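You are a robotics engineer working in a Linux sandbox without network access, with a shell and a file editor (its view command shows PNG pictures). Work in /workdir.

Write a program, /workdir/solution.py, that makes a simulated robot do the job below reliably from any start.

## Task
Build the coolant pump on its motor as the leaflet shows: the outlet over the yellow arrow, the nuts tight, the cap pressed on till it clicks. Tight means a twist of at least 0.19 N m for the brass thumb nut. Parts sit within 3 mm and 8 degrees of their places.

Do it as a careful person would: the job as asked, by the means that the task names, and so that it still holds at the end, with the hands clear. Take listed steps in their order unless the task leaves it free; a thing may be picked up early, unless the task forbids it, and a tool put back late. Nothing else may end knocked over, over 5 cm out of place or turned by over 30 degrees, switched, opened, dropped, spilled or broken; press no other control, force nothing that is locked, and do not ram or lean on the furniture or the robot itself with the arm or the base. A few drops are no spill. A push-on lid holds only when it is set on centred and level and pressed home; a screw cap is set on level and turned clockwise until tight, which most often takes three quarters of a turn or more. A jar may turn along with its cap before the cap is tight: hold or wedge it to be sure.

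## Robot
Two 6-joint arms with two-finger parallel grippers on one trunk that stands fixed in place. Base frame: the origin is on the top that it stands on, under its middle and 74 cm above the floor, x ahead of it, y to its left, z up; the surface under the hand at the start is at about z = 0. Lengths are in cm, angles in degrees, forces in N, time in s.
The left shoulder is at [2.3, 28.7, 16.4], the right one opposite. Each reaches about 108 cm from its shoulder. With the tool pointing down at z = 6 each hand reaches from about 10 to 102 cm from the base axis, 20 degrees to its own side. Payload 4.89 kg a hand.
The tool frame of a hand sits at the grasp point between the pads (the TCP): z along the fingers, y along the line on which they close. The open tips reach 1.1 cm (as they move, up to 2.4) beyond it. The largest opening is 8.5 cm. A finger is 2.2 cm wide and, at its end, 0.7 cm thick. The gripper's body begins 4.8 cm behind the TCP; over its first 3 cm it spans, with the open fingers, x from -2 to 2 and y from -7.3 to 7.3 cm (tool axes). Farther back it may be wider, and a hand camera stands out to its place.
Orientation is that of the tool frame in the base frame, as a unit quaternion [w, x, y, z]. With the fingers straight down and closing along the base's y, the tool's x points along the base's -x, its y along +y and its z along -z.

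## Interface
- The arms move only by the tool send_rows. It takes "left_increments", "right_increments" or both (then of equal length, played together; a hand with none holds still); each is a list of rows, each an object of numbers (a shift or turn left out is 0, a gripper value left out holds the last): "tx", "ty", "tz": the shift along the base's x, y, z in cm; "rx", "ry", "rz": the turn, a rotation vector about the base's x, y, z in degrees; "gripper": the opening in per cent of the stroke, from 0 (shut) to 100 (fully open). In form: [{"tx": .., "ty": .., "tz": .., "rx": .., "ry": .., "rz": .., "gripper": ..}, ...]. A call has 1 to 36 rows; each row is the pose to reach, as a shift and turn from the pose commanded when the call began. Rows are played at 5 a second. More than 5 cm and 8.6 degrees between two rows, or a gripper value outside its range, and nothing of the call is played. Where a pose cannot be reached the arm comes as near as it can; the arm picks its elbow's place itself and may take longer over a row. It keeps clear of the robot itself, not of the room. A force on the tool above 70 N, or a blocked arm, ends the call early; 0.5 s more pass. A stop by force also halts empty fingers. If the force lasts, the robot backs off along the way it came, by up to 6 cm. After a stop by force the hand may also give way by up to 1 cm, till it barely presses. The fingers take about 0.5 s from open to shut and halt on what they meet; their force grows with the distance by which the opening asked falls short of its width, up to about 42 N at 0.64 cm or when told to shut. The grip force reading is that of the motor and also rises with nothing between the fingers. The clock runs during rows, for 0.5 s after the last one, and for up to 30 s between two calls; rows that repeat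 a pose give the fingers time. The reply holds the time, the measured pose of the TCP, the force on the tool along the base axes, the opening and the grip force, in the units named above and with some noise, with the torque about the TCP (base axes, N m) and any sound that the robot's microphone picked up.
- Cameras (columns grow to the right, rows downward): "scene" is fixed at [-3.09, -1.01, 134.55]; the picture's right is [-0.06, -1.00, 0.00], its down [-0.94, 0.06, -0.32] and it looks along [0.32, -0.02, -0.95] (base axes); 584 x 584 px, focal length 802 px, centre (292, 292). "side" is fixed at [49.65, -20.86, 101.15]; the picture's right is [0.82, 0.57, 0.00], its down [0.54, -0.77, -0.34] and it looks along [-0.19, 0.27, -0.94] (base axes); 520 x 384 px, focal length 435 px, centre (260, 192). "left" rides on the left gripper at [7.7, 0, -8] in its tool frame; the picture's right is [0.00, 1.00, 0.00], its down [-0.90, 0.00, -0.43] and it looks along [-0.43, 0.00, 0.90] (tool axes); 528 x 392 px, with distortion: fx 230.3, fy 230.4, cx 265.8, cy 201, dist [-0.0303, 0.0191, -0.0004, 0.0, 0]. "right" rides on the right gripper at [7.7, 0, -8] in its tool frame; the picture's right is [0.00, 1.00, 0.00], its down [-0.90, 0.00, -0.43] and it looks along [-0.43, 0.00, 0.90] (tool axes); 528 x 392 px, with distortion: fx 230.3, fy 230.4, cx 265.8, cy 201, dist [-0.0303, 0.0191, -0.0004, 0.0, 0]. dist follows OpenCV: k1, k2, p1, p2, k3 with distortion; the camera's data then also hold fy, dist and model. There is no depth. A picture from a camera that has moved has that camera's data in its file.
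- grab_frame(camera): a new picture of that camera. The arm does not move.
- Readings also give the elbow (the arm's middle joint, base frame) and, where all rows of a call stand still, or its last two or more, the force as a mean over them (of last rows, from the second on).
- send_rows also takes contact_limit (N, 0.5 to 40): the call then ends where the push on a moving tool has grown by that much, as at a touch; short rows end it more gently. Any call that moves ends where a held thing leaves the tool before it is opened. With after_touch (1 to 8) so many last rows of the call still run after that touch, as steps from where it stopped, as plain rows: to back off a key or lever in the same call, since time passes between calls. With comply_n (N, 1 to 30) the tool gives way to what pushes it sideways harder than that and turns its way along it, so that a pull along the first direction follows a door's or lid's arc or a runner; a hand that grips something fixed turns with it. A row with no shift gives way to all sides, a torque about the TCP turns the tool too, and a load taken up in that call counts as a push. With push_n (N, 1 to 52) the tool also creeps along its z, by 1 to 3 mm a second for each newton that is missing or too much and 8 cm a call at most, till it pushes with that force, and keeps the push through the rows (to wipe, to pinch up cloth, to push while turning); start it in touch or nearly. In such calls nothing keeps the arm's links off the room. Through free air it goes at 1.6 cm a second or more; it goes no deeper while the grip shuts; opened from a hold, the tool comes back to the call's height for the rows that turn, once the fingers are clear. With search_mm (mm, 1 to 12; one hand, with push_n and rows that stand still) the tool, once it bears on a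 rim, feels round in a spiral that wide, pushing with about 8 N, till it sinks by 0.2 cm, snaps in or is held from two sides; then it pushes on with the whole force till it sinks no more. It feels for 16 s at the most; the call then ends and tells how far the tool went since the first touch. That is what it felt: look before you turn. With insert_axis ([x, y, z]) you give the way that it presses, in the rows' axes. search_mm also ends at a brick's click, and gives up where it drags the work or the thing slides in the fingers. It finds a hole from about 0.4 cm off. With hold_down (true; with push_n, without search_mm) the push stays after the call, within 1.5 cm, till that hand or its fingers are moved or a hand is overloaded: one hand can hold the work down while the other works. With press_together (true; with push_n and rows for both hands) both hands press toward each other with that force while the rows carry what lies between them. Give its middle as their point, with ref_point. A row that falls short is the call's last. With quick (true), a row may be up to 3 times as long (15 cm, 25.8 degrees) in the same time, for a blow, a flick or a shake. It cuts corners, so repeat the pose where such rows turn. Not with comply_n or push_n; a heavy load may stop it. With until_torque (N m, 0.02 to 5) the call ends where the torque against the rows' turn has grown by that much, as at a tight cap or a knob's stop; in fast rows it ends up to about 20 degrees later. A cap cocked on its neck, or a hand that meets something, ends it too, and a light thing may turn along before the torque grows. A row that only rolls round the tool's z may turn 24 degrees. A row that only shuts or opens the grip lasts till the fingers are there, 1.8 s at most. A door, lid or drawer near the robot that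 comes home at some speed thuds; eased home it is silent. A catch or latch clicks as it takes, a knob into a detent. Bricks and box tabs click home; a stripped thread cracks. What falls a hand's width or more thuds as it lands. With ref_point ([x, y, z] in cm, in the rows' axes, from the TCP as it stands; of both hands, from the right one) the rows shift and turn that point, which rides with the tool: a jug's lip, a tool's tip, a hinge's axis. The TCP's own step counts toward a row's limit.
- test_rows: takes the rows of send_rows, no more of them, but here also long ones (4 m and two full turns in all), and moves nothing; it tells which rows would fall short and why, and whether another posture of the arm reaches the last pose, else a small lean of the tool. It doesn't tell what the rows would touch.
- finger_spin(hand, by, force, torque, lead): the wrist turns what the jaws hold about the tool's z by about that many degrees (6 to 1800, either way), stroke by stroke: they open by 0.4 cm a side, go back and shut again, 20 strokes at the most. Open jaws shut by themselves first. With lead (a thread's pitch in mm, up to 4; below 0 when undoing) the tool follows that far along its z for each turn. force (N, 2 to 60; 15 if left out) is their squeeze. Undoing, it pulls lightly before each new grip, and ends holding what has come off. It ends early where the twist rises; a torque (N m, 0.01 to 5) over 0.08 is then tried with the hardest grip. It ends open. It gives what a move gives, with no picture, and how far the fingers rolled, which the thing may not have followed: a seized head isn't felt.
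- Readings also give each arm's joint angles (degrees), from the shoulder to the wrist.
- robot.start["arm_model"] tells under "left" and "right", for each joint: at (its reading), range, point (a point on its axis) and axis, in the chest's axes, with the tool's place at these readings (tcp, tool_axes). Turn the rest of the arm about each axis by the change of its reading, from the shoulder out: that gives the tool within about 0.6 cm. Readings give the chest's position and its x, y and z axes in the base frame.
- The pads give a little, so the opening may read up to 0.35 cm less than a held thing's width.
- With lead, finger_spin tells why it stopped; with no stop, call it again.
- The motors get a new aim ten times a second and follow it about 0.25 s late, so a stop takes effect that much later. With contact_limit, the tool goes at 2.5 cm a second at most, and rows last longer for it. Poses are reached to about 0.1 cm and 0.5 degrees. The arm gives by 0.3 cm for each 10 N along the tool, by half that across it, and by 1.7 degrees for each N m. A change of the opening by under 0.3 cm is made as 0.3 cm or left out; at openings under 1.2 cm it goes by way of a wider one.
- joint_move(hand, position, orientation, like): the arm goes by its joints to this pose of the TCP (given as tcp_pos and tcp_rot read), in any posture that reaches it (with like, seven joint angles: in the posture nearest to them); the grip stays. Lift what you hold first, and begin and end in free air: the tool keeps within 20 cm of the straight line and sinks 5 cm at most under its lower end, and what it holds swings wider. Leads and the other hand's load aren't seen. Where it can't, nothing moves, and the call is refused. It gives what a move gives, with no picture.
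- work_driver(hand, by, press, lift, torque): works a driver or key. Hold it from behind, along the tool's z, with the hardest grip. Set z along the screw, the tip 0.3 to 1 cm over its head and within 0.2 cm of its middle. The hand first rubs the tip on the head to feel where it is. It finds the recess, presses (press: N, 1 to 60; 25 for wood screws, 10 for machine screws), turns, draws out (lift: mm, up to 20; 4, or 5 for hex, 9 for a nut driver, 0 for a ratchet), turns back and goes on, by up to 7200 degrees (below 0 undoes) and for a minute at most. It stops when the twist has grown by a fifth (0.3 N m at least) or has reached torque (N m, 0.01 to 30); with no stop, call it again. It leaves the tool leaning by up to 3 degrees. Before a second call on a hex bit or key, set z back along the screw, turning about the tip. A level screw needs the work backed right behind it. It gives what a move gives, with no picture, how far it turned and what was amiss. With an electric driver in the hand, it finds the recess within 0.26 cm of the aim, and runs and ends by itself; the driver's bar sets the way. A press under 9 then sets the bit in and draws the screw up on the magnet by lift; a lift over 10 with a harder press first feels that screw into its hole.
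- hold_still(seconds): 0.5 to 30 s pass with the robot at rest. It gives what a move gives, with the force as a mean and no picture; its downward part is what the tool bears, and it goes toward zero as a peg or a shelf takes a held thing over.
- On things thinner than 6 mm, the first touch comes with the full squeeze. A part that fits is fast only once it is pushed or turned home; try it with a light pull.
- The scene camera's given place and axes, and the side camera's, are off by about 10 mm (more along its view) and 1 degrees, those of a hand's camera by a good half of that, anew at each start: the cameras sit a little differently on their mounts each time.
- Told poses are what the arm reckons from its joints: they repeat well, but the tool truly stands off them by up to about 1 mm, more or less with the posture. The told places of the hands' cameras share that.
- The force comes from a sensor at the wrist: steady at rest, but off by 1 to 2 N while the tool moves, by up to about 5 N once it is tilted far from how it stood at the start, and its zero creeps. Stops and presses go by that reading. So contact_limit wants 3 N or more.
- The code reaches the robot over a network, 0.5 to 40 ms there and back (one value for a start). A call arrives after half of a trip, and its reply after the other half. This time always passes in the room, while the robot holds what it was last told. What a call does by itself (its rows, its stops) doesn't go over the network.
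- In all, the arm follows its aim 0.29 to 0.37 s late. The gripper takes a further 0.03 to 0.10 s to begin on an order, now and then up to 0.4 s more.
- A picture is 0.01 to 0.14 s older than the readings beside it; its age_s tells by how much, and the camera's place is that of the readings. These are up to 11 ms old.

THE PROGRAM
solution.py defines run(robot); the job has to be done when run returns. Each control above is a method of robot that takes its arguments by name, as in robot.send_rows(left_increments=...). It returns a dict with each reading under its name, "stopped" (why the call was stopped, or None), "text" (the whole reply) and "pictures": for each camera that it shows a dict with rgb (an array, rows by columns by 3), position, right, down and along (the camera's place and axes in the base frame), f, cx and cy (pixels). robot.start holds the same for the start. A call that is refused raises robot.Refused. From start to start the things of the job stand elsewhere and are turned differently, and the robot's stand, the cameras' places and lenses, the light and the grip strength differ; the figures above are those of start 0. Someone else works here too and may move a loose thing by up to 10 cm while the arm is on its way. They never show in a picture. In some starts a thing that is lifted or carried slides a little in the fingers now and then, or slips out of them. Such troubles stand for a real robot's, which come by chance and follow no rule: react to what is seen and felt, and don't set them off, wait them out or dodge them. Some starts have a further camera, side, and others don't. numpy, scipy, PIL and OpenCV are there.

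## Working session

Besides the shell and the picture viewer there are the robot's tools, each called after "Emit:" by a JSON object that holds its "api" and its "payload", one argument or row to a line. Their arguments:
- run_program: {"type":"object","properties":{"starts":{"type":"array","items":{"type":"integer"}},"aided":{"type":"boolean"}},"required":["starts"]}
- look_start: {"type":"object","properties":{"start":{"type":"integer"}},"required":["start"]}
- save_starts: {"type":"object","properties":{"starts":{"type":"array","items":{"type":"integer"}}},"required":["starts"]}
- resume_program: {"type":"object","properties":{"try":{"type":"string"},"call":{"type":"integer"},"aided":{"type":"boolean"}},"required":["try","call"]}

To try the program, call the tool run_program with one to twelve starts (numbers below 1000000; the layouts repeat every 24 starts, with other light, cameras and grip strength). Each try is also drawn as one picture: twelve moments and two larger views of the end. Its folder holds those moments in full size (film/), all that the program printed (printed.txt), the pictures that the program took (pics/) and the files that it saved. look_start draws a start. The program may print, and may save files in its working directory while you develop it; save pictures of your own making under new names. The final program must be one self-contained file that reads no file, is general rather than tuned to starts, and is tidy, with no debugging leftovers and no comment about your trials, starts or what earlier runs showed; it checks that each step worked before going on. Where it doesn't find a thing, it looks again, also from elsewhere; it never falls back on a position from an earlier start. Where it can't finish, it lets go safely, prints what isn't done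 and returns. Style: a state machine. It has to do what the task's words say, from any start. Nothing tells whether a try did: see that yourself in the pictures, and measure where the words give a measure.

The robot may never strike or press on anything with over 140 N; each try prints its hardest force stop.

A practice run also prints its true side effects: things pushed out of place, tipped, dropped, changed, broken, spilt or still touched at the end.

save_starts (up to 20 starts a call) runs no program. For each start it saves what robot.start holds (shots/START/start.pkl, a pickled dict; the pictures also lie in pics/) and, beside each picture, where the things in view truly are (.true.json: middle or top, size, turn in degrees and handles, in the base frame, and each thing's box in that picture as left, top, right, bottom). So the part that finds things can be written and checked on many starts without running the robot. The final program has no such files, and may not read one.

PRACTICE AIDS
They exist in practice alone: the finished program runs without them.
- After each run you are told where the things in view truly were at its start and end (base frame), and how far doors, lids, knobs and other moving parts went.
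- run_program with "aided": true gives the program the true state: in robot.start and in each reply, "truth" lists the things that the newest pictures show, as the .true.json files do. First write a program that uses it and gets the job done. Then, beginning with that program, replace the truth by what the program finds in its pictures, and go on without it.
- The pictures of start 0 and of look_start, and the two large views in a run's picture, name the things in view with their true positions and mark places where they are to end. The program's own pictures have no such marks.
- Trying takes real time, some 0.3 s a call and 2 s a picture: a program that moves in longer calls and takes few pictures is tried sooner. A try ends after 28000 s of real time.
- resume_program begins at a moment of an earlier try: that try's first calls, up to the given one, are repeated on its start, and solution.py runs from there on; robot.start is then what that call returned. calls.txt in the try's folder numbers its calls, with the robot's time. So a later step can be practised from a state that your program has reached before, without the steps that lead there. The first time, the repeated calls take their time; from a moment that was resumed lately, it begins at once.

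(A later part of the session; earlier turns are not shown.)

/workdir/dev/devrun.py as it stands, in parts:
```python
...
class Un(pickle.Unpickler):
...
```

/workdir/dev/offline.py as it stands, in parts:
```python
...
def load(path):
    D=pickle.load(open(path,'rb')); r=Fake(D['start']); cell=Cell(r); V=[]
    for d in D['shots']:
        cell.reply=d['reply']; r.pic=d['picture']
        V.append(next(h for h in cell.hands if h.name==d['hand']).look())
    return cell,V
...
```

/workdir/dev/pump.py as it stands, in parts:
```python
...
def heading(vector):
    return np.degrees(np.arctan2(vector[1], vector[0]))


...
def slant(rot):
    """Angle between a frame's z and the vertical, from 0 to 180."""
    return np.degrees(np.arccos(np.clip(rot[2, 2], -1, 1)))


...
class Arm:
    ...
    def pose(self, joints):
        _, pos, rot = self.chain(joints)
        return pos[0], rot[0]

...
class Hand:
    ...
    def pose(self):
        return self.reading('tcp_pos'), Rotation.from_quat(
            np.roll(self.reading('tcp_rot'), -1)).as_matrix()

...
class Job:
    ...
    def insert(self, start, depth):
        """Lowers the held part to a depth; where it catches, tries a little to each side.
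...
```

```bash
cd /workdir; sed -n 1,420p src/g_job.py
```

```text
# ---------------------------------------------------------------- the job

def corner_drop(rot):
    """How much lower the corner of a finger tip is than its middle."""
    return 1.1 * abs(rot[2, 0])


def over_floor(pos, rot, width, floor):
    """A tool pose, raised as far as is needed to keep the finger tips off a floor."""
    lowest = floor + 0.1 + corner_drop(rot) - finger_reach(width) * rot[2, 2]
    return at_height(pos, max(pos[2], lowest)), rot


def in_hand(thing, pose):
    """A thing in the frame of the tool that grips it; a round one shares the tool's y."""
    held = thing.seen_from(*pose)
    if thing.shape.round:
        held.rot = held.rot @ turn('z', heading(held.rot[1]) - 90)
    return held


def slides(thing, view):
    """Yields poses, fitted to a view, to which a held thing may have sunk and tipped."""
    pivot = view.tcp + (finger_reach(view.width) - 0.5) * view.rot[:, 2]
    for aside, down, tip in itertools.product((-0.3, 0, 0.3), (0, 0.3, 0.6, 0.9), (-6, 0, 6)):
        rot = spin(tip * view.rot[:, 1])
        slid = thing.carried(pivot - rot @ pivot + aside * view.rot[:, 0] - down * UP, rot)
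        fit([slid], [view], np.array([0.15, 0.15, 0.15, 3, 3, 2]))
        if slid.pos[2] < thing.pos[2] + 0.05:
            yield slid


def repeats(tried, hand, pos, rot):
    """How many of the grips that were tried are much like this one."""
    return sum(who is hand and norm(where - pos) < 3 and norm(between(how, rot)) < 30
               for who, where, how in tried)


class Job:
    """The state machine. Each state is a method that returns the next one."""
    OUTLOOKS = ((30, 9, 0), (30, 9, 65), (24, 14, 120), (24, 14, -70), (14, 13, -165))
    HOVER = 20.             # height of a part's foot as it comes over the pump
    KNURL = 2.              # from the TCP to the middle of a nut that is being turned
    TIGHT = 0.205           # the least twist that is accepted of a nut, in N m
    SLIPPING = np.array([0.2, 0.2, 0.02, 1, 1, 2])      # how far a held part may be off
    LARGE = (REAR, IMPELLER, FRONT)     # large enough to show how far they have sunk in the fingers
    PATIENCE, MOST_STATES = 8, 300

    def __init__(self, robot):
        self.cell = Cell(robot)
        self.table = Table(self.cell)
        self.hand = self.cell.hands[0]
        self.part = self.held = self.source = self.holder = self.anchor = None
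        self.calibrated, self.poor_holds = set(), []
        self.surveys = self.setbacks = self.slips = 0

    def run(self):
        state = self.survey
        state = vars(self).pop('first', state)  # DEV
        for _ in range(self.MOST_STATES):
            try:
                state = state()
            except Setback as setback:
                print(f'Setback: {setback}.')
                self.setbacks += 1
                state = self.recover
            if not state:
                return
            if self.setbacks > self.PATIENCE:
                break
        self.give_up()

    # ------------------------------------------------------------ helpers

    def use(self, hand):
        """Makes room for a hand by parking the other."""
        hand.other.park()
        self.hand = hand

    def rooms(self, hand, poses, width, ignore, other):
        """Clearance of a hand in each of some poses, with the other arm in a given posture."""
        postures = [hand.arm.solve(*pose) for pose in poses]
        reached = [posture is not None for posture in postures]
        rooms = np.full(len(poses), -np.inf)
        if any(reached):
            rooms[reached] = self.cell.clearance(
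                hand, np.array(list(itertools.compress(postures, reached))), width, ignore, other)
        return rooms

    def room(self, hand, poses, width, ignore=()):
        """Least clearance of a hand in some poses while the other is parked."""
        return self.rooms(hand, poses, width, ignore, hand.other.parked()).min()

    def roll_needed(self, hand, pose):
        return abs(hand.arm.solve(*pose)[5] - hand.joints[5])

    def sight_pump(self, screens=(), view=None):
        """Measures the pump from where the hand is."""
        view = view or self.hand.look()
        if not self.table.measure(self.table.pump, view, 4, screens):
            raise Setback('the pump is not where it was')
        return view

    def views_from(self, poses, width=STROKE):
        """Yields the views from those of the poses that the hand can get to."""
        for pose in poses:
            if self.hand.reaches(pose, 1.5):
                with suppress(NoWay):
                    self.hand.travel(*pose, width=None if self.hand.shut else width)
                    yield self.hand.look()

    def come_over_pump(self, width, yaws=range(0, 360, 30)):
        """Brings a hand upright over the pump, the one at work if it can."""
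        poses = [(at_height(self.table.pump.pos, self.HOVER + 4), pointing(yaw)) for yaw in yaws]
        for hand in (self.hand, self.hand.other):
            clear = [pose for pose in poses if self.room(
                hand, [pose, (pose[0] - 4 * UP, pose[1])], width, ('pump',)) > 0]
            if clear:
                self.use(hand)
                return hand.travel(*min(clear, key=lambda pose: self.roll_needed(hand, pose)), width)
        raise Setback('no hand gets over the pump')

    def refine_camera(self):
        """Corrects the camera's mount on close views of the pump from all round."""
        pump = self.table.pump
        poses = [(pump.pos + (23.5 + 4 * (k % 2)) * UP, pointing(pump.yaw + 72 * k)) for k in range(5)]
        views = [self.sight_pump(view=view) for view in self.views_from(poses, 5)]
        if views:
            fit([pump], views, mount_freedom=np.array([0.1, 0.1, 0.15, 0.15, 0.15, 0.15]))
        self.calibrated.add(self.hand)

    def withdraw(self):
        """Lifts the hand clear of the table and of the pump."""
        hand, pump = self.hand, self.table.pump
        near = pump and norm((hand.aim[0] - pump.pos)[:2]) < 9
        if hand.aim[0][2] < (self.HOVER + 3 if near else 10):
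            hand.line(at_height(hand.aim[0], self.HOVER + 3.2 if near else 10.5), step=2)

    def release(self, stage):
        """Opens the fingers a little and leaves the part."""
        hand, part = self.hand, self.part
        hand.load, self.held, part.stage = hand.load[:0], None, stage
        hand.set_width(max(hand.width + 0.8, 1.3))
        self.withdraw()

    def advance(self, part, stage):
        part.stage, self.setbacks = stage, 0
        self.table.pump.shape = self.table.pump_shape()
        self.table.update()

    # ------------------------------------------------------------ finding and choosing

    def survey(self):
        """Looks over the whole table with both hands, from other places each time."""
        shift, veer = polar(6 * bool(self.surveys), 180 + 100 * self.surveys), 35 * self.surveys
        self.surveys += 1
        if not self.table.sheet:
            for hand in self.cell.hands:
                hand.line(at_height(hand.aim[0], max(hand.aim[0][2], 40)))
        worker, views = self.hand, []
        for hand in self.cell.hands:
            self.use(hand)
            views += self.views_from([(np.array([x, hand.side * y, 40.]) + shift,
                                       pointing(hand.side * yaw + veer))
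                                      for x, y, yaw in self.OUTLOOKS])
        if self.held:
            self.use(worker)
        self.table.survey(views)
        for part in self.table.wanted():
            part.doubtful, part.misses = True, []
        if self.table.missing():
            raise Setback(f'not found: {", ".join(self.table.missing())}')
        return self.choose

    def outlooks(self, hand, point, distances):
        """For each of four sides, the nearest pose from which a hand can look at a point."""
        poses = []
        for yaw in heading(-hand.aim[1][:, 0]) + 35 * self.setbacks + np.arange(0, 360, 90):
            rots = [pointing(yaw, pitch) for pitch in (0, -30, 30)]
            side = ((at_height(point, 0) - away * rot[:, 2], rot) for away in distances for rot in rots)
            clear = (pose for pose in side if self.room(hand, [pose], STROKE) > 1.6)
            poses += itertools.islice(clear, 1)
        return poses

    def search(self):
        """Looks round the place where the hand is for things that have moved."""
        centre = at_height(self.hand.aim[0], 0)
        views = list(self.views_from(self.outlooks(self.hand, centre, (28, 35))))
        if views:
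            self.table.review(views, centre)
        return self.choose

    def examine(self):
        """Looks closely, from all round, at a part that may have fallen over."""
        part = self.part
        poses = {hand: self.outlooks(hand, part.thing.middle, (11, 18, 25)) for hand in self.cell.hands}
        self.use(max(poses, key=lambda hand: 1.2 * (hand is self.hand) + sum(
            -11 * rot[2, 2] ** 3 / pos[2] for pos, rot in poses[hand])))
        views = list(self.views_from(poses[self.hand]))
        if not views or not self.table.identify(part, views):
            self.table.dismiss(part)
            raise Setback(f'the {part.name} is not made out')
        return self.choose

    def choose(self):
        table = self.table
        if table.missing():
            return self.survey
        self.part = part = next((part for part in table.parts if part.stage < FITTED),
                                table.parts[-1])
        least = min(nut.stage for nut in table.nuts)
        if part.shape is STRAINER and least < FAST:
            return self.run_down if least < SNUG else self.tighten
        if part.stage == LOOSE:
            return self.examine if part.doubtful else (
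                self.set_out if part.thing.tilt > 20 else self.pick)
        return {HELD: self.place, PLACED: self.check, FITTED: self.press_cap,
                FAST: self.finish}[part.stage]

    # ------------------------------------------------------------ taking and placing

    def grips(self, part):
        """Widths and tool poses that take a part which stands upright, or nearly so."""
        thing = part.thing
        floor = self.table.floor(thing) + FRONT_BODY * (part.shape is FRONT)
        yaws = (0, 180) if part.shape is SEAL and part.home else range(0, 360, 15)
        sides = (-2.63, 2.63) if part.shape is SEAL else (0,)
        for pitch, yaw, side in itertools.product(range(-48, 49, 12), yaws, sides):
            rot = thing.rot @ pointing(yaw, pitch)
            pos = thing.point(polar(side, yaw + 90, part.tip)) - finger_reach(part.width) * rot[:, 2]
            yield part.width, over_floor(pos, rot, part.width, floor)

    def placings(self, hand, part, held):
        """Tool poses that hold a part at its release, with their clearance and some play in yaw."""
        pump = self.table.pump
        for yaw in (0,) if part.shape is FRONT else range(0, 360, 15):
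            pos, rot = held.tool_for(pump.point(at_height(part.seat, part.release)),
                                     turn('z', pump.yaw + yaw))
            poses = [(pos + rise * UP, turn('z', play) @ rot)
                     for rise in (0, self.HOVER - part.release) for play in (-4, 4)]
            yield self.room(hand, poses, part.width + 1, ('pump',)), (pos, rot)

    def rate_grips(self, part, grips):
        """Merit, hand, width and pose for those of some grips that a hand can make."""
        ignore = ('finger tips', part.name, self.table.floor(part.thing) and 'board',
                  part.home and 'holders')
        screens, options = POST + self.cell.solids['pump'], []
        for hand, (width, (pos, rot)) in itertools.product(self.cell.hands, grips):
            room = self.room(hand, [(pos, rot), (pos + 6 * UP, rot)], width + 1.4, ignore)
            if room > -1.5:
                room = min(room, self.room(hand, [(pos, rot)], width, ignore))
                eyes = [pos + rot @ hand.mount.place + rise * UP for rise in (0, 6)]
                hidden = np.mean([np.any([solid.hides(part.thing.hull(), eye) for solid in screens], 0)
                                  for eye in eyes])
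                merit = ((min(room, 2) if room > 0 else 8 * room - 12) - (180 - slant(rot)) / 15
                         - 4 * hidden - 6 * repeats(part.tried, hand, pos, rot)
                         + 0.5 * (hand is self.hand) - self.roll_needed(hand, (pos, rot)) / 1000)
                options.append((merit, hand, width, (pos, rot)))
        return sorted(options, key=lambda option: -option[0])

    def pick(self):
        """Takes a part with the best grip that can also put it in its place."""
        part = self.part
        for _, hand, width, pose in self.rate_grips(part, self.grips(part)):
            if any(room > 0.2 for room, _ in self.placings(hand, part, in_hand(part.thing, pose))):
                self.take(hand, width, *pose)
                part.stage = HELD
                return self.place
        return self.set_out

    def take(self, hand, width, pos, rot):
        """Grips the part with the tool at this pose, corrected by what it sees, and lifts it."""
        part, table = self.part, self.table
        offset, opening, floor = pos - part.thing.middle, width + 1.4, table.floor(part.thing)
        part.tried.append((hand, pos, rot))
        self.use(hand)
        if hand not in self.calibrated:
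            self.refine_camera()
        hand.travel(at_height(pos, max(10.5, pos[2] + 4.5)), rot, opening)
        view, part.doubtful = hand.look(), True
        if part.home and table.measure(table.board, view):
            table.place_board_parts()
        expected = part.thing.middle
        if not table.measure(part.thing, view, 0 if part.home else 2.5) or norm(
                part.thing.middle - expected) > 1:
            raise Setback(f'the {part.name} is not where it was')
        pos = part.thing.middle + offset
        hand.line(at_height(pos, hand.aim[0][2]))
        hand.line(pos, step=0.5, contact_limit=8)
        if hand.pose[0][2] > pos[2] + 0.3:
            raise Setback(f'the fingers met something at the {part.name}')
        if not table.measure(part.thing, hand.look()) and part.thing.tilt < 20:
            raise Setback(f'the {part.name} is not between the fingers')
        if norm(part.thing.middle + offset - hand.pose[0]) > 0.08:
            hand.settle(part.thing.middle + offset)
        if pos[2] < over_floor(pos - UP, rot, width, floor)[0][2] + 0.02:
            hand.lower(pos[2] - 0.4, 4)
            hand.line(hand.pose[0] + (finger_reach(width) - finger_reach(opening) + 0.05) * UP)
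        hand.set_width(0)
        if abs(hand.width - width) > 0.2:
            if not part.home:
                table.dismiss(part)
            raise Setback(f'the {part.name} is not gripped as planned')
        self.held = in_hand(part.thing, hand.pose)
        aside = self.held.waist[1]
        self.held.pos[1] += np.sign(aside) * 2.535 * (part.shape is SEAL) - aside
        part.thing, part.home, self.source = None, None, hand.aim
        table.update()
        hand.load = np.array([[*self.held.middle, np.hypot(part.shape.radius, part.shape.height / 2)]])
        hand.rise(5, step=1.5)

    def sight_load(self, view):
        """Measures how the part lies in the fingers, where it may have slid or turned."""
        if abs(self.hand.width - self.part.width) > 0.3:
            raise Setback(f'the {self.part.name} is not in the fingers')
        last = self.held.carried(view.tcp, view.rot)
        trials = [last.turned(yaw) for yaw in ((0,) if last.shape.round else range(-16, 17, 4))]
        thing = max(trials, key=lambda trial: fit([trial], [view], self.SLIPPING)[0])
        if thing.shape in self.LARGE:
            slid = max(slides(last, view), key=lambda trial: evidence(trial, [view], ()), default=thing)
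            if evidence(slid, [view], ()) > 1.3 * max(evidence(thing, [view], ()), 0) + 8:
                thing = slid
        self.held = thing.seen_from(view.tcp, view.rot)

    def place(self):
        part, hand, pump = self.part, self.hand, self.table.pump
        self.sight_load(hand.look())
        load, hand.load = hand.load, hand.load[:0]
        _, (pos, rot) = max(self.placings(hand, part, self.held), key=lambda option: (
            min(option[0], 1) - (option[0] > 0 and self.roll_needed(hand, option[1]) / 2000)))
        hand.load = load
        yaw = self.held.carried(pos, rot).yaw - pump.yaw

        def tool_at(z):
            return self.held.tool_for(pump.point(at_height(part.seat, z)), turn('z', pump.yaw + yaw))

        hand.travel(*tool_at(self.HOVER))
        self.cell.clicked = False
        for z in (part.entry + 0.8, part.entry + 0.4):
            self.sight_load(self.sight_pump([self.held.carried(*hand.pose)]))
            pos, rot = tool_at(z)
            hand.line(at_height(pos, hand.aim[0][2]), rot)
            if hand.line(pos, step=0.5, contact_limit=6):
                raise Setback(f'the {part.name} met something over the pump')
        self.insert(tool_at(part.entry + 0.4)[0], tool_at(part.release)[0][2])
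        self.release(PLACED)
        return self.check

    def insert(self, start, depth):
        """Lowers the held part to a depth; where it catches, tries a little to each side.

        The corner of a leaning finger may meet the pump sooner; the part then drops the rest.
        A part that its seat does not give back is left there. One that does not go in has to be
        gripped anew.
        """
        hand, part = self.hand, self.part
        slack = 0.45 if part.shape in (NUT, STRAINER) else 0.15
        deep_enough = depth + slack + corner_drop(hand.aim[1])
        radii = [0, 0.07, 0.07, 0.07] + [0.14] * 4 * (part.shape is not SPINDLE)
        for k, radius in enumerate(radii):
            hand.settle(at_height(start, start[2] + 0.5 * bool(k))
                        + polar(radius, heading(hand.aim[1][:, 1]) + 90 + 137.5 * k))
            height = np.inf
            while hand.pose[0][2] < height - 0.1:
                height = hand.pose[0][2]
                hand.lower(depth - 0.05)
                if hand.pose[0][2] < deep_enough:
                    return
                hand.line(hand.pose[0] + 0.03 * UP)
            if hand.line(at_height(hand.aim[0], start[2] + 0.5), step=0.5, contact_limit=10):
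                return
        part.stage = LOOSE
        raise Setback(f'the {part.name} does not go in')

    def inspect(self, part, freedom):
        """Measures a part on the pump, from other sides if need be, in the motor's frame."""
        pump, sightings = self.table.pump, 0
        pump.shape = self.table.pump_shape()

        def seated():
            return Thing(part.shape, pump.point(part.seat), pump.rot)

        for attempt in range(4):
            if attempt or norm(self.hand.aim[0] - pump.point(at_height(part.seat, 23))) > 4:
                yaw = heading(-self.hand.aim[1][:, 0]) + 90 * bool(attempt)
                self.come_over_pump(5, yaw + np.arange(0, 181, 30))
            view = self.hand.look()
            if self.table.measure(pump, view, 4, [seated()]):
                thing, sightings = seated(), sightings + 1
                if confirm(thing, view, [pump], freedom=freedom):
                    self.note('seat', pump.local(thing.pos) - part.seat)  # DEV
                    return thing.seen_from(pump.pos, pump.rot)
        if sightings < 2:
            raise Setback('the pump is not where it was')
        part.stage = LOOSE
        raise Setback(f'the {part.name} is not on the pump')

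    def centre_seal(self, attempt):
        """Strokes a seal that hangs on the casing's rim into its place, with both fingers."""
        pump = self.table.pump
        self.come_over_pump(7, pump.yaw + 60 * attempt + np.array([0, 180]))
        hand = self.hand
        self.sight_pump()
        hand.settle(at_height(pump.pos, 17.5))
        if not hand.lower(13.2 + finger_reach(5.7)):
            hand.set_width(5.65)
            hand.set_width(7)
        self.withdraw()

    def check(self):
        part = self.part
        if part.shape is SEAL:
            for attempt in itertools.count():
                seal = self.inspect(part, np.array([0.3, 0.3, 0.1, 5, 5, 0]))
                self.note('seal', seal.pos, seal.tilt)  # DEV
                if seal.tilt < 2.5 and norm(seal.pos[:2]) < 0.12:
                    break
                if attempt == 6:
```

```bash
cd /workdir; sed -n 420,760p src/g_job.py
```

```text
                if attempt == 6:
                    raise Setback('the seal does not lie flat')
                self.centre_seal(attempt)
        else:
            self.inspect(part, np.array([0.04, 0.04, 0.1, 0.5, 0.5, 2]))
        self.advance(part, FITTED)
        return self.choose

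    # ------------------------------------------------------------ fallen parts

    def fallen_grips(self, part):
        """Widths and tool poses that take a fallen part across its waist, or by its ends."""
        thing, floor, height = part.thing, self.table.floor(part.thing), part.shape.height
        yaws = range(0, 360, 15) if thing.tilt > 173 else [heading(-thing.rot[:, 2])]
        holds = [(part.width, thing.waist + shift * thing.rot[:, 2], yaw) for yaw in yaws
                 for shift in ((0, 1.7, -1.7) if part.shape is SPINDLE else (0,))]
        if abs(thing.tilt - 90) < 25:
            holds.append((height, thing.middle, yaws[0] + 90))
        for (width, point, yaw), pitch, flip in itertools.product(
                holds, (45, 35, 22, 0, -22, -45), (0, 180)):
            rot = pointing(yaw, pitch) @ turn('z', flip)
            pos = point - (finger_reach(width) - 0.2 - 0.07 * width) * rot[:, 2]
            if pitch:
                lack = over_floor(pos, rot, width, floor)[0][2] - pos[2]
                pos = pos + np.clip(lack / rot[2, 0], -0.85, 0.85) * rot[:, 0]
            yield width, over_floor(pos, rot, width, floor)

    def setting(self, thing, width, pose):
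        """The least tilt at which a part so gripped can be put on the table.

        With it comes the pose of the tool that puts the part over the origin.
        """
        body = hand_balls(width)
        body = body[body[:, 3] > TIP_BALL]
        for tilt in (0, 90, -90):
            rest = resting(thing.shape, tilt)
            pos, rot = over_floor(*in_hand(thing, pose).tool_for(rest.pos, rest.rot), width, 0)
            clear = (pos[2] + body[:, :3] @ rot[2] - body[:, 3]).min() > 0.2
            if abs(tilt) < thing.tilt - 20 and slant(rot) > 120 and clear:
                return abs(tilt), (pos, rot)
        foot = at_height(thing.middle, thing.hull()[:, 2].min())
        return thing.tilt, over_floor(pose[0] - foot, pose[1], width, 0)

    def free_spots(self, near):
        """Places on the table, the freest and nearest first."""
        spots = corners(range(16, 53, 3), range(-33, 34, 3), (0,))
        solids = POST + [solid for group in self.cell.solids.values() for solid in group]
        room = np.min([solid.distance(spots + 0.2 * UP) for solid in solids], 0)
        return spots[np.argsort(norm(spots - near, axis=1) / 8 - np.minimum(room, 10))]

    def set_out(self):
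        """Moves a fallen or hemmed-in part into the open, turned toward upright if it can be."""
        part, thing = self.part, self.part.thing

        def worth(option):
            merit, _, width, pose = option
            tilt, (_, rot) = self.setting(thing, width, pose)
            return (merit - tilt / 8 - max(160 - slant(rot), 0) / 10 + pose[1][2, 0] / 2
                    - 2 * (width != part.width))

        grips = self.grips if thing.tilt < 20 else self.fallen_grips
        options = self.rate_grips(part, grips(part))
        if not options:
            self.table.dismiss(part)
            raise Setback(f'no hand can take the {part.name}')
        _, hand, width, pose = max(options, key=worth)
        self.take(hand, width, *pose)
        return self.set_down

    def set_down(self):
        """Puts the held part on a free spot of the table, to be gripped anew."""
        hand, width = self.hand, self.hand.width
        tilt, (pos, rot) = self.setting(self.held.carried(*self.source), width, self.source)
        load, hand.load = hand.load, hand.load[:0]

        def room(pos, rot):
            """Clearance for putting the part down, and for the grip that will stand it up."""
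            poses, down = [(pos, rot), (pos + 6 * UP, rot)], self.held.carried(pos, rot)
            if 20 < tilt < 173:
                poses.append((down.middle + 2 * UP, pointing(heading(-down.rot[:, 2]), 45)))
            return min(0.6, self.room(hand, poses, width + 1.4, ('finger tips',)))

        pose = max(((spot + turn('z', yaw) @ pos, turn('z', yaw) @ rot)
                    for spot in self.free_spots(self.source[0])[self.setbacks:][:60:4]
                    for yaw in range(0, 360, 30)),
                   key=lambda pose: room(*pose))
        hand.load = load
        return self.put_down(*pose)

    def put_down(self, pos, rot):
        hand = self.hand
        hand.travel(at_height(pos, max(10.5, pos[2] + 4.5)), rot)
        hand.line(pos + 1.5 * UP, step=2)
        hand.lower(pos[2] - 0.1, 4)
        self.part.thing = self.held.carried(*hand.pose)
        self.release(LOOSE)
        self.table.update()
        return self.choose

    # ------------------------------------------------------------ nuts

    def nut_grip(self, nut, rot):
        return self.table.pump.point(at_height(nut.seat, 17.15)) - self.KNURL * rot[:, 2], rot

    def turning_room(self, hand, nut, other, turns=2, pitch=0, flip=0):
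        """Tool orientations on a nut, 15 degrees apart clockwise, and their clearance."""
        rots = [pointing(-15 * k, pitch) @ turn('z', flip) for k in range(int(24 * turns))]
        grips = [self.nut_grip(nut, rot) for rot in rots]
        poses = [(pos + rise * UP, rot) for pos, rot in grips for rise in (0, 4)]
        rooms = self.rooms(hand, poses, 3.3, ('pump', 'stud of ' + nut.name), other)
        return rots, rooms.reshape(-1, 2).min(1)

    def reach_nut(self, nut, rot):
        """Sets the open fingers round a nut on its stud."""
        hand = self.hand
        hand.travel(self.nut_grip(nut, rot)[0] + 4 * UP, rot, 3.3)
        self.sight_pump()
        pos, _ = self.nut_grip(nut, rot)
        hand.settle(pos + 2 * UP)
        if hand.lower(pos[2]):
            raise Setback(f'the fingers met something at {nut.name}')

    def run_down(self):
        """Screws the nuts down in turn until each begins to bear."""
        loose = [nut for nut in self.table.nuts if nut.stage < SNUG]
        for limit, nut in itertools.product((5.2 * 360, 3 * 360), loose):
            options = []
            for hand in self.cell.hands:
                rots, room = self.turning_room(hand, nut, hand.other.parked())
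                spans, _ = ndimage.label(room > 0.4)
                if spans.any():
                    span = np.array(rots)[spans == np.bincount(spans)[1:].argmax() + 1]
                    options.append((len(span) + 4 * (hand is self.hand), hand, span))
            if not options:
                raise Setback(f'no hand can turn {nut.name}')
            _, hand, span = max(options, key=lambda option: option[0])
            self.use(hand)
            self.reach_nut(nut, span[0])
            stroke = 15. * (len(span) - 1)
            for turned in np.arange(0, limit, stroke):
                if turned:
                    hand.send([{}] + hand.roll_rows(-stroke, lead=0.1), 3.3)
                    self.sight_pump()
                    pos, _ = self.nut_grip(nut, span[0])
                    if norm((pos - hand.pose[0])[:2]) > 0.5:
                        hand.settle(pos)
                bears = hand.send([{}] + hand.roll_rows(stroke, lead=0.1), 0, until_torque=0.09)
                if abs(hand.width - nut.width) > 0.2:
                    raise Setback(f'{nut.name} is not between the fingers')
                if bears:
                    break
            hand.set_width(3.3)
            hand.rise(4)
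            nut.seat[2] = 16.15
            self.table.pump.shape = self.table.pump_shape()
        for nut in loose:
            self.advance(nut, SNUG)
        return self.choose

    def holds(self, nut):
        """Ways to hold the pump by another nut while a nut is tightened.

        They end with one that leaves room to spare for this nut and for a further one.
        """
        pump = self.table.pump
        others = [other for other in self.table.nuts if other is not nut]
        for pitch, holder, anchor, yaw, flip in itertools.product(
                (55, 42, 70, 25), (self.hand.other, self.hand), others, range(0, 360, 20), (0, 180)):
            rot = pointing(yaw, pitch) @ turn('z', flip)
            pos = at_height(pump.point(anchor.seat), 17.45) + polar(0.4, yaw) - 2 * rot[:, 2]
            room = self.room(holder, [(pos, rot), (pos - 5 * rot[:, 2], rot)], 3.6,
                             ('pump', 'stud of ' + anchor.name))
            if room > 0:
                merit = min(2 * room, self.working_room(holder, (pos, rot), nut)[0], 1.5)
                serves_more = merit > 1 and any(self.working_room(holder, (pos, rot), other)[0] > 1
                                                for other in others if other is not anchor)
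                merit += 0.3 * serves_more - repeats(self.poor_holds, holder, pos, rot)
                yield merit, holder, (pos, rot), anchor
                if merit > 1.75:
                    return

    def working_room(self, holder, pose, nut):
        """Clearance and first orientation of the best short stroke beside the holding hand."""
        options = []
        for pitch, flip in ((0, 0), (30, 0), (30, 180)):
            rots, room = self.turning_room(holder.other, nut, holder.arm.solve(*pose), 1.2, pitch, flip)
            room = np.lib.stride_tricks.sliding_window_view(room, 4).min(-1) - 0.3 * bool(pitch)
            options.append((room.max(), rots[room.argmax()]))
            if room.max() > 1:
                break
        return max(options, key=lambda option: option[0])

    def take_hold(self, holder, pose):
        pump, (pos, rot) = self.table.pump, pose
        grip = pump.local(pos)
        self.use(holder)
        holder.travel(pos - 5 * rot[:, 2], rot, 3.6)
        self.sight_pump()
        holder.settle(pump.point(grip) - 3 * rot[:, 2])
        if holder.line(pump.point(grip), step=0.4, contact_limit=5):
            raise Setback('the holding hand met something')
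        holder.set_width(0)
        if abs(holder.width - self.anchor.width) > 0.2:
            raise Setback('the pump is not held')
        self.holder, self.hand = holder, holder.other

    def let_go_of_pump(self):
        """Takes the holding hand off the pump, after the other has made room if it can."""
        holder, self.holder = self.holder, None
        if holder:
            with suppress(Setback):
                self.use(holder)
            holder.set_width(3.6)
            holder.line(holder.aim[0] - 5 * holder.aim[1][:, 2], step=2)
            self.use(holder)

    def hold_serves(self, nut):
        return bool(self.holder and nut is not self.anchor
                    and self.working_room(self.holder, self.holder.aim, nut)[0] > 1)

    def tighten(self):
        """Tightens the next nut while the other hand holds the pump.

        A nut that goes further down eases the others, so these are then tried again.
        """
        nuts = self.table.nuts
        nut = min((nut for nut in nuts if nut.stage < FAST),
                  key=lambda nut: (nut.rounds, not self.hold_serves(nut)))
        poor_holds = list(self.poor_holds)
        if not self.hold_serves(nut):
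            self.let_go_of_pump()
            merit, holder, pose, self.anchor = max(self.holds(nut), key=lambda hold: hold[0],
                                                   default=(-np.inf,) * 4)
            self.note('hold', nut.name, merit, self.anchor and self.anchor.name)  # DEV
            if merit < -0.8:
                self.poor_holds = []
                raise Setback(f'the pump cannot be held for {nut.name}')
            self.poor_holds.append((holder, *pose))
            self.take_hold(holder, pose)
        self.reach_nut(nut, self.working_room(self.holder, self.holder.aim, nut)[1])
        strokes, self.poor_holds = self.turn_tight(nut), poor_holds
        self.note('tight', nut.name, strokes, self.slips)  # DEV
        if (strokes > 1 or not nut.rounds) and nut.rounds < 3:
            for other in nuts:
                other.stage = SNUG
        nut.rounds += 1
        self.advance(nut, FAST)
        if all(nut.stage == FAST for nut in nuts):
            self.let_go_of_pump()
        return self.choose

    def turn_tight(self, nut):
        """Turns till the twist is over the 0.19 N m of a tight nut. Returns the strokes.

        Weak fingers slip over the knurl sooner, so less is asked of them. A stop by torque
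        rebounds, so the twist is put on again and read at rest; failing that, it takes three stops.
        """
        hand, start, stops = self.hand, self.hand.aim[1], 0
        for stroke in range(1, 21):
            idle = hand.reading('ft_torque')[2]
            hand.set_width(0)
            if abs(hand.width - nut.width) > 0.2:
                raise Setback(f'{nut.name} is not between the fingers')
            twist = np.clip(0.0115 * hand.reading('grasp_force'), 0.22, 0.32) - 0.01 * self.slips
            if hand.send(hand.swing_rows(38, self.KNURL, 5), until_torque=max(twist, self.TIGHT)):
                hand.send(hand.swing_rows(6, self.KNURL))
                stops += 1
                if hand.reading('ft_torque')[2] - idle > self.TIGHT or stops == 3:
                    hand.set_width(3.3)
                    hand.rise(4)
                    return stroke
            self.slips += stroke > 7
            hand.send([{}] + hand.swing_rows(between(start, hand.aim[1])[2], self.KNURL), 3.3)
        raise Setback(f'{nut.name} does not get tight')

    # ------------------------------------------------------------ the cap

    def press_cap(self):
        """Presses the cap with the shut fingers, harder and harder, till it clicks."""
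        pump, cap = self.table.pump, self.part
        self.come_over_pump(3)
        hand = self.hand
        self.sight_pump()
        top = cap.seat[2] + CAP.height + finger_reach(0)
        hand.set_width(0)
        hand.settle(at_height(pump.pos, top + 0.8))
        hand.lower(top + 0.1)
        for force in (12, 20, 30, 40, 50):
            hand.push(force)
            if self.cell.clicked:
                break
        hand.line(at_height(hand.aim[0], top + 3), step=1)
        if not self.cell.clicked:
            raise Setback('the cap did not click')
        self.advance(cap, FAST)
        return self.choose

    # ------------------------------------------------------------ setbacks and the end

    def recover(self):
        """Gets the hands clear, and then finds out how things stand."""
        hand, part, pump = self.hand, self.part, self.table.pump
        if self.held and hand.width < 0.25:
            over_seat = pump and norm(pump.local(self.held.carried(*hand.pose).pos)[:2]
                                      - part.seat[:2]) < 2
            self.release(PLACED if over_seat else LOOSE)
            if over_seat:
                return self.check
        elif hand.shut and not self.held:
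            hand.set_width(min(hand.width + 0.9, STROKE))
        with suppress(Setback):
            self.withdraw()
        self.let_go_of_pump()
        if self.held and (part.stage == LOOSE or self.setbacks % 3 == 0):
            return self.set_down
        return self.search if self.table.sheet else self.survey

    def give_up(self):
        with suppress(Setback):
            self.recover()
        with suppress(Setback):
            if self.held:
                self.put_down(*self.source)
        for part in self.table.parts:
            if part.stage < FITTED:
                print(f'Not done: the {part.name} is not fitted.')
            elif part.stage < FAST and part.shape in (NUT, CAP):
                print(f'Not done: the {part.name} is not made fast.')

    def finish(self):
        self.hand.rise(8)
        print('The pump is built.')


def run(robot):
    Job(robot).run()
```

```bash
cd /workdir; tail -25 runs/050_start0/calls.txt | cut -c1-400; ls runs/050_start0 | head -20
```

```text
502 607.5 s send_rows
503 608.4 s send_rows
504 609.6 s send_rows
505 611.3 s send_rows
506 612.9 s send_rows
507 614.6 s send_rows
508 616.2 s send_rows
509 617.6 s send_rows
510 618.6 s send_rows
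511 618.6 s test_rows
512 621.0 s send_rows
513 621.0 s grab_frame
514 622.5 s send_rows
515 622.5 s test_rows
516 623.5 s send_rows
517 623.5 s grab_frame
518 626.6 s send_rows
519 626.6 s test_rows
520 627.7 s send_rows
521 627.7 s grab_frame
522 629.3 s send_rows
523 629.3 s test_rows
524 630.3 s send_rows
525 630.4 s grab_frame
526 631.9 s send_rows
calls.txt
ck
film
film.png
log.txt
pics
printed.txt
solution.py
views
```

```bash
cd /workdir; ls runs/050_start0/ck | tail -5; sed -n 1150,1169p runs/050_start0/log.txt | cut -c1-220; cat dev/devrun.py | head -120
```

```text
0508_finish.pkl
0509_recover.pkl
0510_search.pkl
0525_choose.pkl
0525_finish.pkl
 489  594.9   colour PUMP 0.89
 489  594.9   fit CAP 1v q 0.51 [43.59 -22.84 19.74] moved [-0.01 -0.01 -0.01] yaw -26.19 tilt 0.33 true 43.80 -22.90 z[19.4, 21.5] yaw -175 tilt 5
 490  596.6    > l 1 {'tx': 0.02, 'rx': 0.01, 'ry': 0.05, 'rz': 0.05}  [43.80 -22.95 23.03] F [0.30 0.30 -0.10] Tz 0.00 w 2.71 g 42.00 
 491  597.5    > l 1 {'tz': -0.39} {'contact_limit': 6} [43.80 -22.92 22.61] F [0.00 0.20 0.10] Tz 0.03 w 2.71 g 42.00 
 492  598.3    > l 1 {}  [43.80 -22.92 22.62] F [0.30 0.40 0.00] Tz 0.03 w 2.71 g 41.10 
 493  599.8    > l 6 {'tz': -1.8} {'contact_limit': 6.0} [43.80 -22.94 21.99] F [0.60 0.10 -0.40] Tz -0.02 w 2.71 g 41.60 stopped in row 5 (left hand): the force on the tool changed 
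 494  600.7    > l 1 {'tx': -0.02, 'tz': 0.03}  [43.79 -22.95 22.00] F [0.40 -0.20 -0.50] Tz -0.03 w 2.71 g 42.20 
 495  602.5    > l 5 {'tz': -1.22} {'contact_limit': 6.0} [43.73 -22.92 20.94] F [-0.80 1.10 0.60] Tz 0.02 w 2.71 g 41.60 stopped in row 5 (left hand): the force on the tool changed 
 496  603.6    > l 1 {'gripper': 41.29}  [43.83 -22.93 20.95] F [0.20 0.10 0.20] Tz 0.00 w 3.60 g 0.10 
 497  604.6    > l 2 {'tz': 2.26}  [43.83 -22.94 23.20] F [0.00 0.00 -0.90] Tz 0.00 w 3.60 g 0.10 
 497  604.6 STATE check cap left real 1065
 498  604.6   look left
 498  604.6   fit PUMP 1v q 0.50 [43.58 -22.84 0.00] moved [-0.01 -0.00 0.00] yaw -86.07 tilt 0.00 true 43.52 -22.84 z[0.0, 17.8] yaw -86 tilt 0
 498  604.6   colour PUMP 0.86
 498  604.6   fit CAP 1v q 0.80 [43.59 -22.85 17.41] moved [0.00 -0.00 0.01] yaw -86.07 tilt 0.07 true 43.60 -22.90 z[17.4, 19.2] yaw -176 tilt 0
 498  604.6   note seat [0.00 0.00 0.01]
 498  604.6 STATE choose cap left real 1066
 498  604.6 STATE press_cap cap left real 1066
 500  606.2    > l 2 {'tx': -0.22, 'ty': 0.1, 'tz': 0.8, 'rx': -0.13, 'ry': -0.27, 'rz': -3.94}  [43.61 -22.80 24.04] F [0.30 0.20 -0.70] Tz 0.00 w 3.00 g 0.10 
 501  606.2   look left
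"""Development wrapper: logs, checkpoints, resume."""
import sys,pickle,time,io,traceback,os,glob
import numpy as np
import pump as P
np.set_printoptions(suppress=True,precision=2,linewidth=200)
SH={k:v for k,v in vars(P).items() if isinstance(v,P.Shape)}
SN={id(v):k for k,v in SH.items()}
TN=dict(MOTOR='pump motor',REAR='white rear casing',SPINDLE='ceramic spindle',RING='carbon thrust ring',IMPELLER='green impeller',SEAL='red casing seal',FRONT='black front casing',STRAINER='brass inlet strainer',NUT='brass thumb nut',CAP='orange inlet cap',BOARD='pump parts board')
class Pk(pickle.Pickler):
    def persistent_id(s,o):
        if isinstance(o,P.Shape) and id(o) in SN: return SN[id(o)]
        if isinstance(o,Spy): return 'robot'
        if isinstance(o,P.View): return 'view'
class Un(pickle.Unpickler):
    robot=None
    def persistent_load(s,k): return s.robot if k=='robot' else None if k=='view' else SH[k]
def f(x):
    if isinstance(x,(float,np.floating)): return f'{x:.2f}'
    if isinstance(x,(list,tuple)): return '['+' '.join(map(f,x))+']'
    if isinstance(x,np.ndarray): return f(x.tolist())
    return str(x)
class Spy:
    def __init__(s,robot):
        s.r=robot; s.start=robot.start; s.Refused=robot.Refused; s.n=0; s.t=0; s.truth=robot.start.get('truth'); s.out=open('log.txt','w',buffering=1); s.t0=time.time()
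    def log(s,*a): print(f'{s.n:4d} {s.t:6.1f}',*map(f,a),file=s.out)
    def __getattr__(s,name):
        def call(**k):
            try: r=getattr(s.r,name)(**k)
            finally: s.n+=1
            s.t=r.get('time_s',s.t)
            if r.get('pictures') and r.get('truth'): s.truth=r['truth']
            if name not in('grab_frame','test_rows'):
                h='left' if 'left_increments' in k or k.get('hand')=='left' else 'right' if name!='hold_still' else getattr(s,'last','left'); s.last=h
                rows=k.get(h+'_increments',[]); o={a:b for a,b in k.items() if 'increments' not in a}
                extra=[l for l in r['text'].splitlines() if any(w in l.lower() for w in('sound','heard','click','thud','crack','micro','short'))]
                s.log('   >',h[0],len(rows),{a:round(b,2) for a,b in rows[-1].items() if abs(b)>.005} if rows else name,o or '',r[h+'_tcp_pos'],'F',r[h+'_ft_force'],'Tz',r[h+'_ft_torque'][2],'w',r[h+'_gripper_width'],'g',r[h+'_grasp_force'],(r['stopped'] or '')[:60],*extra)
                if 'left the' in (r['stopped'] or ''): s.log('TEXT',r['text'].replace('\n',' | '))
            elif name=='test_rows' and 'fall short' in r['text']: s.log('   test',r['text'][:200].replace('\n',' '))
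            return r
        return call
    def true(s,shape,pos):
        n=TN.get(SN.get(id(shape),'MOTOR')); T=s.truth['things'] if isinstance(s.truth,dict) else s.truth
        c=[t for t in T or [] if t['name']==n]
        if not c: return ''
        t=min(c,key=lambda t:np.linalg.norm(np.array(t['centre'])-pos)); p=np.array(t['centre'],float); y=t['yaw']
        if n=='pump motor': p-=P.turn('z',y)@[-.65,.55,0]; y+=30
        if 'front' in n: p-=P.turn('z',y)@[.54,1.11,0]; y+=30
        return f"true {p[0]:.2f} {p[1]:.2f} z{t['foot_top_z']} yaw {y:.0f} tilt {t['tilt']}"
def setup(robot):
    spy=Spy(robot); rec=[]
    fit0,search0,look0=P.fit,P.Plan.search,P.Hand.look
    def fit(things,views,*a,**k):
        before=[t.pos.copy() for t in things]; q=fit0(things,views,*a,**k)
        for t,b,x in zip(things,before,q): spy.log('  fit',SN.get(id(t.shape),'PUMP'),f'{len(views)}v q',x,t.pos,'moved',t.pos-b,'yaw',t.yaw,'tilt',t.tilt,spy.true(t.shape,t.pos))
        if k.get('mount_freedom') is not None: spy.log('  mounts',*[m.error for m in dict.fromkeys(v.mount for v in views)])
        return q
    def search(self,shape,*a,**k):
        r=search0(self,shape,*a,**k); spy.log('  search',SN.get(id(shape),'PUMP'),*[f'{s:.2f}@{t.middle[0]:.1f},{t.middle[1]:.1f}/{t.tilt:.0f}' for s,t in r]); return r
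    def look(self):
        v=look0(self); spy.log('  look',self.name)
        d=dict(vars(v)); d.pop('smooth'); d.pop('logs'); d.pop('fingers'); d['mount']=dict(vars(v.mount)); d['truth']=spy.truth
        os.makedirs('views',exist_ok=True); pickle.dump(d,open(f'views/{spy.n:04d}.pkl','wb')); return v
    cm0=P.colour_match
    def cm(t,*a,**k):
        r=cm0(t,*a,**k); spy.log('  colour',SN.get(id(t.shape),'PUMP'),r); return r
    P.colour_match=cm
    id0=P.Table.identify
    def identify(self,part,views):
        g=part.thing.middle; log=spy.log; shares=[]
        def quiet(*a):
            if a[0]=='  fit': shares.append(f'{a[9]:.0f}:{a[3]:.2f}' if 0 else f'{a[10]:.0f}:{a[3]:.2f}')
        spy.log=quiet
        try: r=id0(self,part,views)
        finally: del spy.log
        t=r and part.thing; spy.log('IDENT',part.name,len(views),'v',*( [t.middle,'low',t.hull()[:,2].min(),'tilt',t.tilt] if t else ['none',g]),'|',spy.true(part.shape,g),'|',*shares); return r
    P.Table.identify=identify
    ff0=P.Table.find_fallen
    def ff(self,plan,part):
        spy.log=lambda *a:None
        try: r=ff0(self,plan,part)
        finally: del spy.log
        spy.log('FALLEN',part.name,self.dbg); return r
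    P.Table.find_fallen=ff
    P.fit,P.Plan.search,P.Hand.look=fit,search,look
    P.Job.note=lambda self,*a:spy.log('  note',*a)
    def wrap(name):
        m=getattr(P.Job,name)
        def g(self):
            spy.log('STATE',name,self.part.name if self.part else '',self.hand.name,f'real {time.time()-spy.t0:.0f}')
            os.makedirs('ck',exist_ok=True); Pk(open(f'ck/{spy.n:04d}_{name}.pkl','wb')).dump({k:(v.__name__ if callable(v) else v) for k,v in vars(self).items()})
            if STOP and STOP(self,name): raise SystemExit
            try: return m(self)
            except P.Setback as e: spy.log('SETBACK',e,'|',spy.true(self.part.shape,self.hand.pose[0]) if self.part else ''); raise
        g.__name__=name; setattr(P.Job,name,g)
    for name in STATES:
        if hasattr(P.Job,name): wrap(name)
    return spy
STATES='survey choose pick place check run_down tighten press_cap search finish give_up recover set_down set_out examine'.split()
STOP=None
def run(robot,resume=None,body=None):
    spy=setup(robot)
    try:
        if resume:
            fn,=glob.glob(f'/workdir/runs/{resume}*.pkl'); u=Un(open(fn,'rb')); u.robot=spy
            job=P.Job.__new__(P.Job); vars(job).update(u.load()); spy.n=int(os.path.basename(fn)[:4])
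            if body: body(job,spy)
            else: job.first=getattr(job,os.path.basename(fn)[5:-4]); job.run()
        elif body: body(P.Job(spy),spy)
        else: P.Job(spy).run()
    except SystemExit: pass
    except Exception:
        spy.log(traceback.format_exc()); print(traceback.format_exc().splitlines()[-1])
    spy.log('END',f'real {time.time()-spy.t0:.0f}')
```

```bash
cd /workdir; cat > tmp/peek.py <<'EOF'
import sys; sys.path.insert(0,'dev')
import devrun as D, pump as P, numpy as np
for fn in ('0508_finish','0509_recover','0510_search'):
    u=D.Un(open(f'runs/050_start0/ck/{fn}.pkl','rb')); d=u.load()
    h=d['hand']; print(fn,h.joints,h.aim[0],P.heading(h.aim[1][:,0]),P.heading(h.pose[1][:,0]),P.slant(h.pose[1]))
    print(d['cell'].reply['text'][:900])
EOF
python3 tmp/peek.py
```

```text
0508_finish [49.6 35.5 58.8 94.3 90.2 19.9] [ 43.61 -22.84  24.55] 150.3438548538582 150.3436834328075 179.83799379009542
time_s: 616.2
left_tcp_pos: [43.61, -22.82, 23.9]
left_tcp_rot: [0.001, 0.256, 0.967, 0.001]
left_ft_force: [0.4, 0.1, -0.8]
left_ft_torque: [-0.03, 0.09, 0.01]
left_gripper_width: 0.0
left_grasp_force: 33.9
left_joint angles: [49.6, 35.5, 0.0, 58.8, 94.3, 90.2, 19.9]
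left_elbow: [21.39, 22.81, 51.01]
right_tcp_pos: [-7.41, -25.49, 69.84]
right_tcp_rot: [0.0, 0.812, -0.584, -0.001]
right_ft_force: [0.3, 0.0, 0.0]
right_ft_torque: [0.02, 0.03, 0.0]
right_gripper_width: 3.33
right_grasp_force: 0.3
right_joint angles: [90.1, -12.1, 0.0, 35.1, 23.1, 90.0, -18.5]
right_elbow: [5.28, -50.91, 58.0]
left joints allow a turn about the tool's z of: [190.0, -150.0]
chest position: [-0.01, 0.02, 16.4]
chest axes: [[1.0, 0.0, 0.0], [0.0, 1.0, 0.0], [0.0, 0.0, 1.0]]
0509_recover [49.6 35.8 46.5 82.3 90.2 19.9] [ 43.58 -22.8   31.84] 150.3436834328075 150.3436834328075 179.83799379009542
time_s: 617.6
left_tcp_pos: [43.58, -22.8, 31.84]
left_tcp_rot: [0.001, 0.256, 0.967, 0.001]
left_ft_force: [0.3, 0.6, -0.3]
left_ft_torque: [-0.08, 0.1, 0.0]
left_gripper_width: 0.0
left_grasp_force: 34.0
left_joint angles: [49.6, 35.8, 0.0, 46.5, 82.3, 90.2, 19.9]
left_elbow: [21.6, 22.59, 50.89]
right_tcp_pos: [-7.41, -25.49, 69.84]
right_tcp_rot: [0.0, 0.812, -0.584, -0.001]
right_ft_force: [0.1, 0.0, -0.4]
right_ft_torque: [0.01, 0.02, 0.0]
right_gripper_width: 3.33
right_grasp_force: 0.2
right_joint angles: [90.1, -12.1, 0.0, 35.1, 23.1, 90.0, -18.5]
right_elbow: [5.28, -50.91, 58.0]
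left joints allow a turn about the tool's z of: [190.0, -150.0]
chest position: [-0.01, 0.02, 16.4]
chest axes: [[1.0, 0.0, 0.0], [0.0, 1.0, 0.0], [0.0, 0.0, 1.0]]
0510_search [49.6 35.8 46.5 82.3 90.2 19.9] [ 43.58 -22.8   31.84] 150.3436834328075 150.3436834328075 179.83799379009542
time_s: 618.6
left_tcp_pos: [43.58, -22.8, 31.85]
left_tcp_rot: [0.001, 0.256, 0.967, 0.001]
left_ft_force: [0.1, 0.7, -0.5]
left_mean force: [0.18, 0.61, -0.55]
left_ft_torque: [-0.11, 0.07, 0.0]
left_gripper_width: 0.99
left_grasp_force: 0.1
left_joint angles: [49.6, 35.8, 0.0, 46.5, 82.3, 90.2, 19.9]
left_elbow: [21.6, 22.59, 50.89]
right_tcp_pos: [-7.41, -25.5, 69.84]
right_tcp_rot: [0.0, 0.812, -0.584, -0.001]
right_ft_force: [0.0, -0.1, -0.3]
right_mean force: [0.21, -0.07, -0.3]
right_ft_torque: [0.04, -0.01, 0.0]
right_gripper_width: 3.33
right_grasp_force: 0.0
right_joint angles: [90.1, -12.1, 0.0, 35.1, 23.1, 90.0, -18.5]
right_elbow: [5.28, -50.91, 58.0]
left joints allow a turn about the tool's z of: [190.0, -150.0]
chest position: [-0.01, 0.02, 16.4]
chest axes: [[1.0, 0.0, 0.0], [0.0, 1.0, 0.0], [0.0, 0.0, 1.0]]
```

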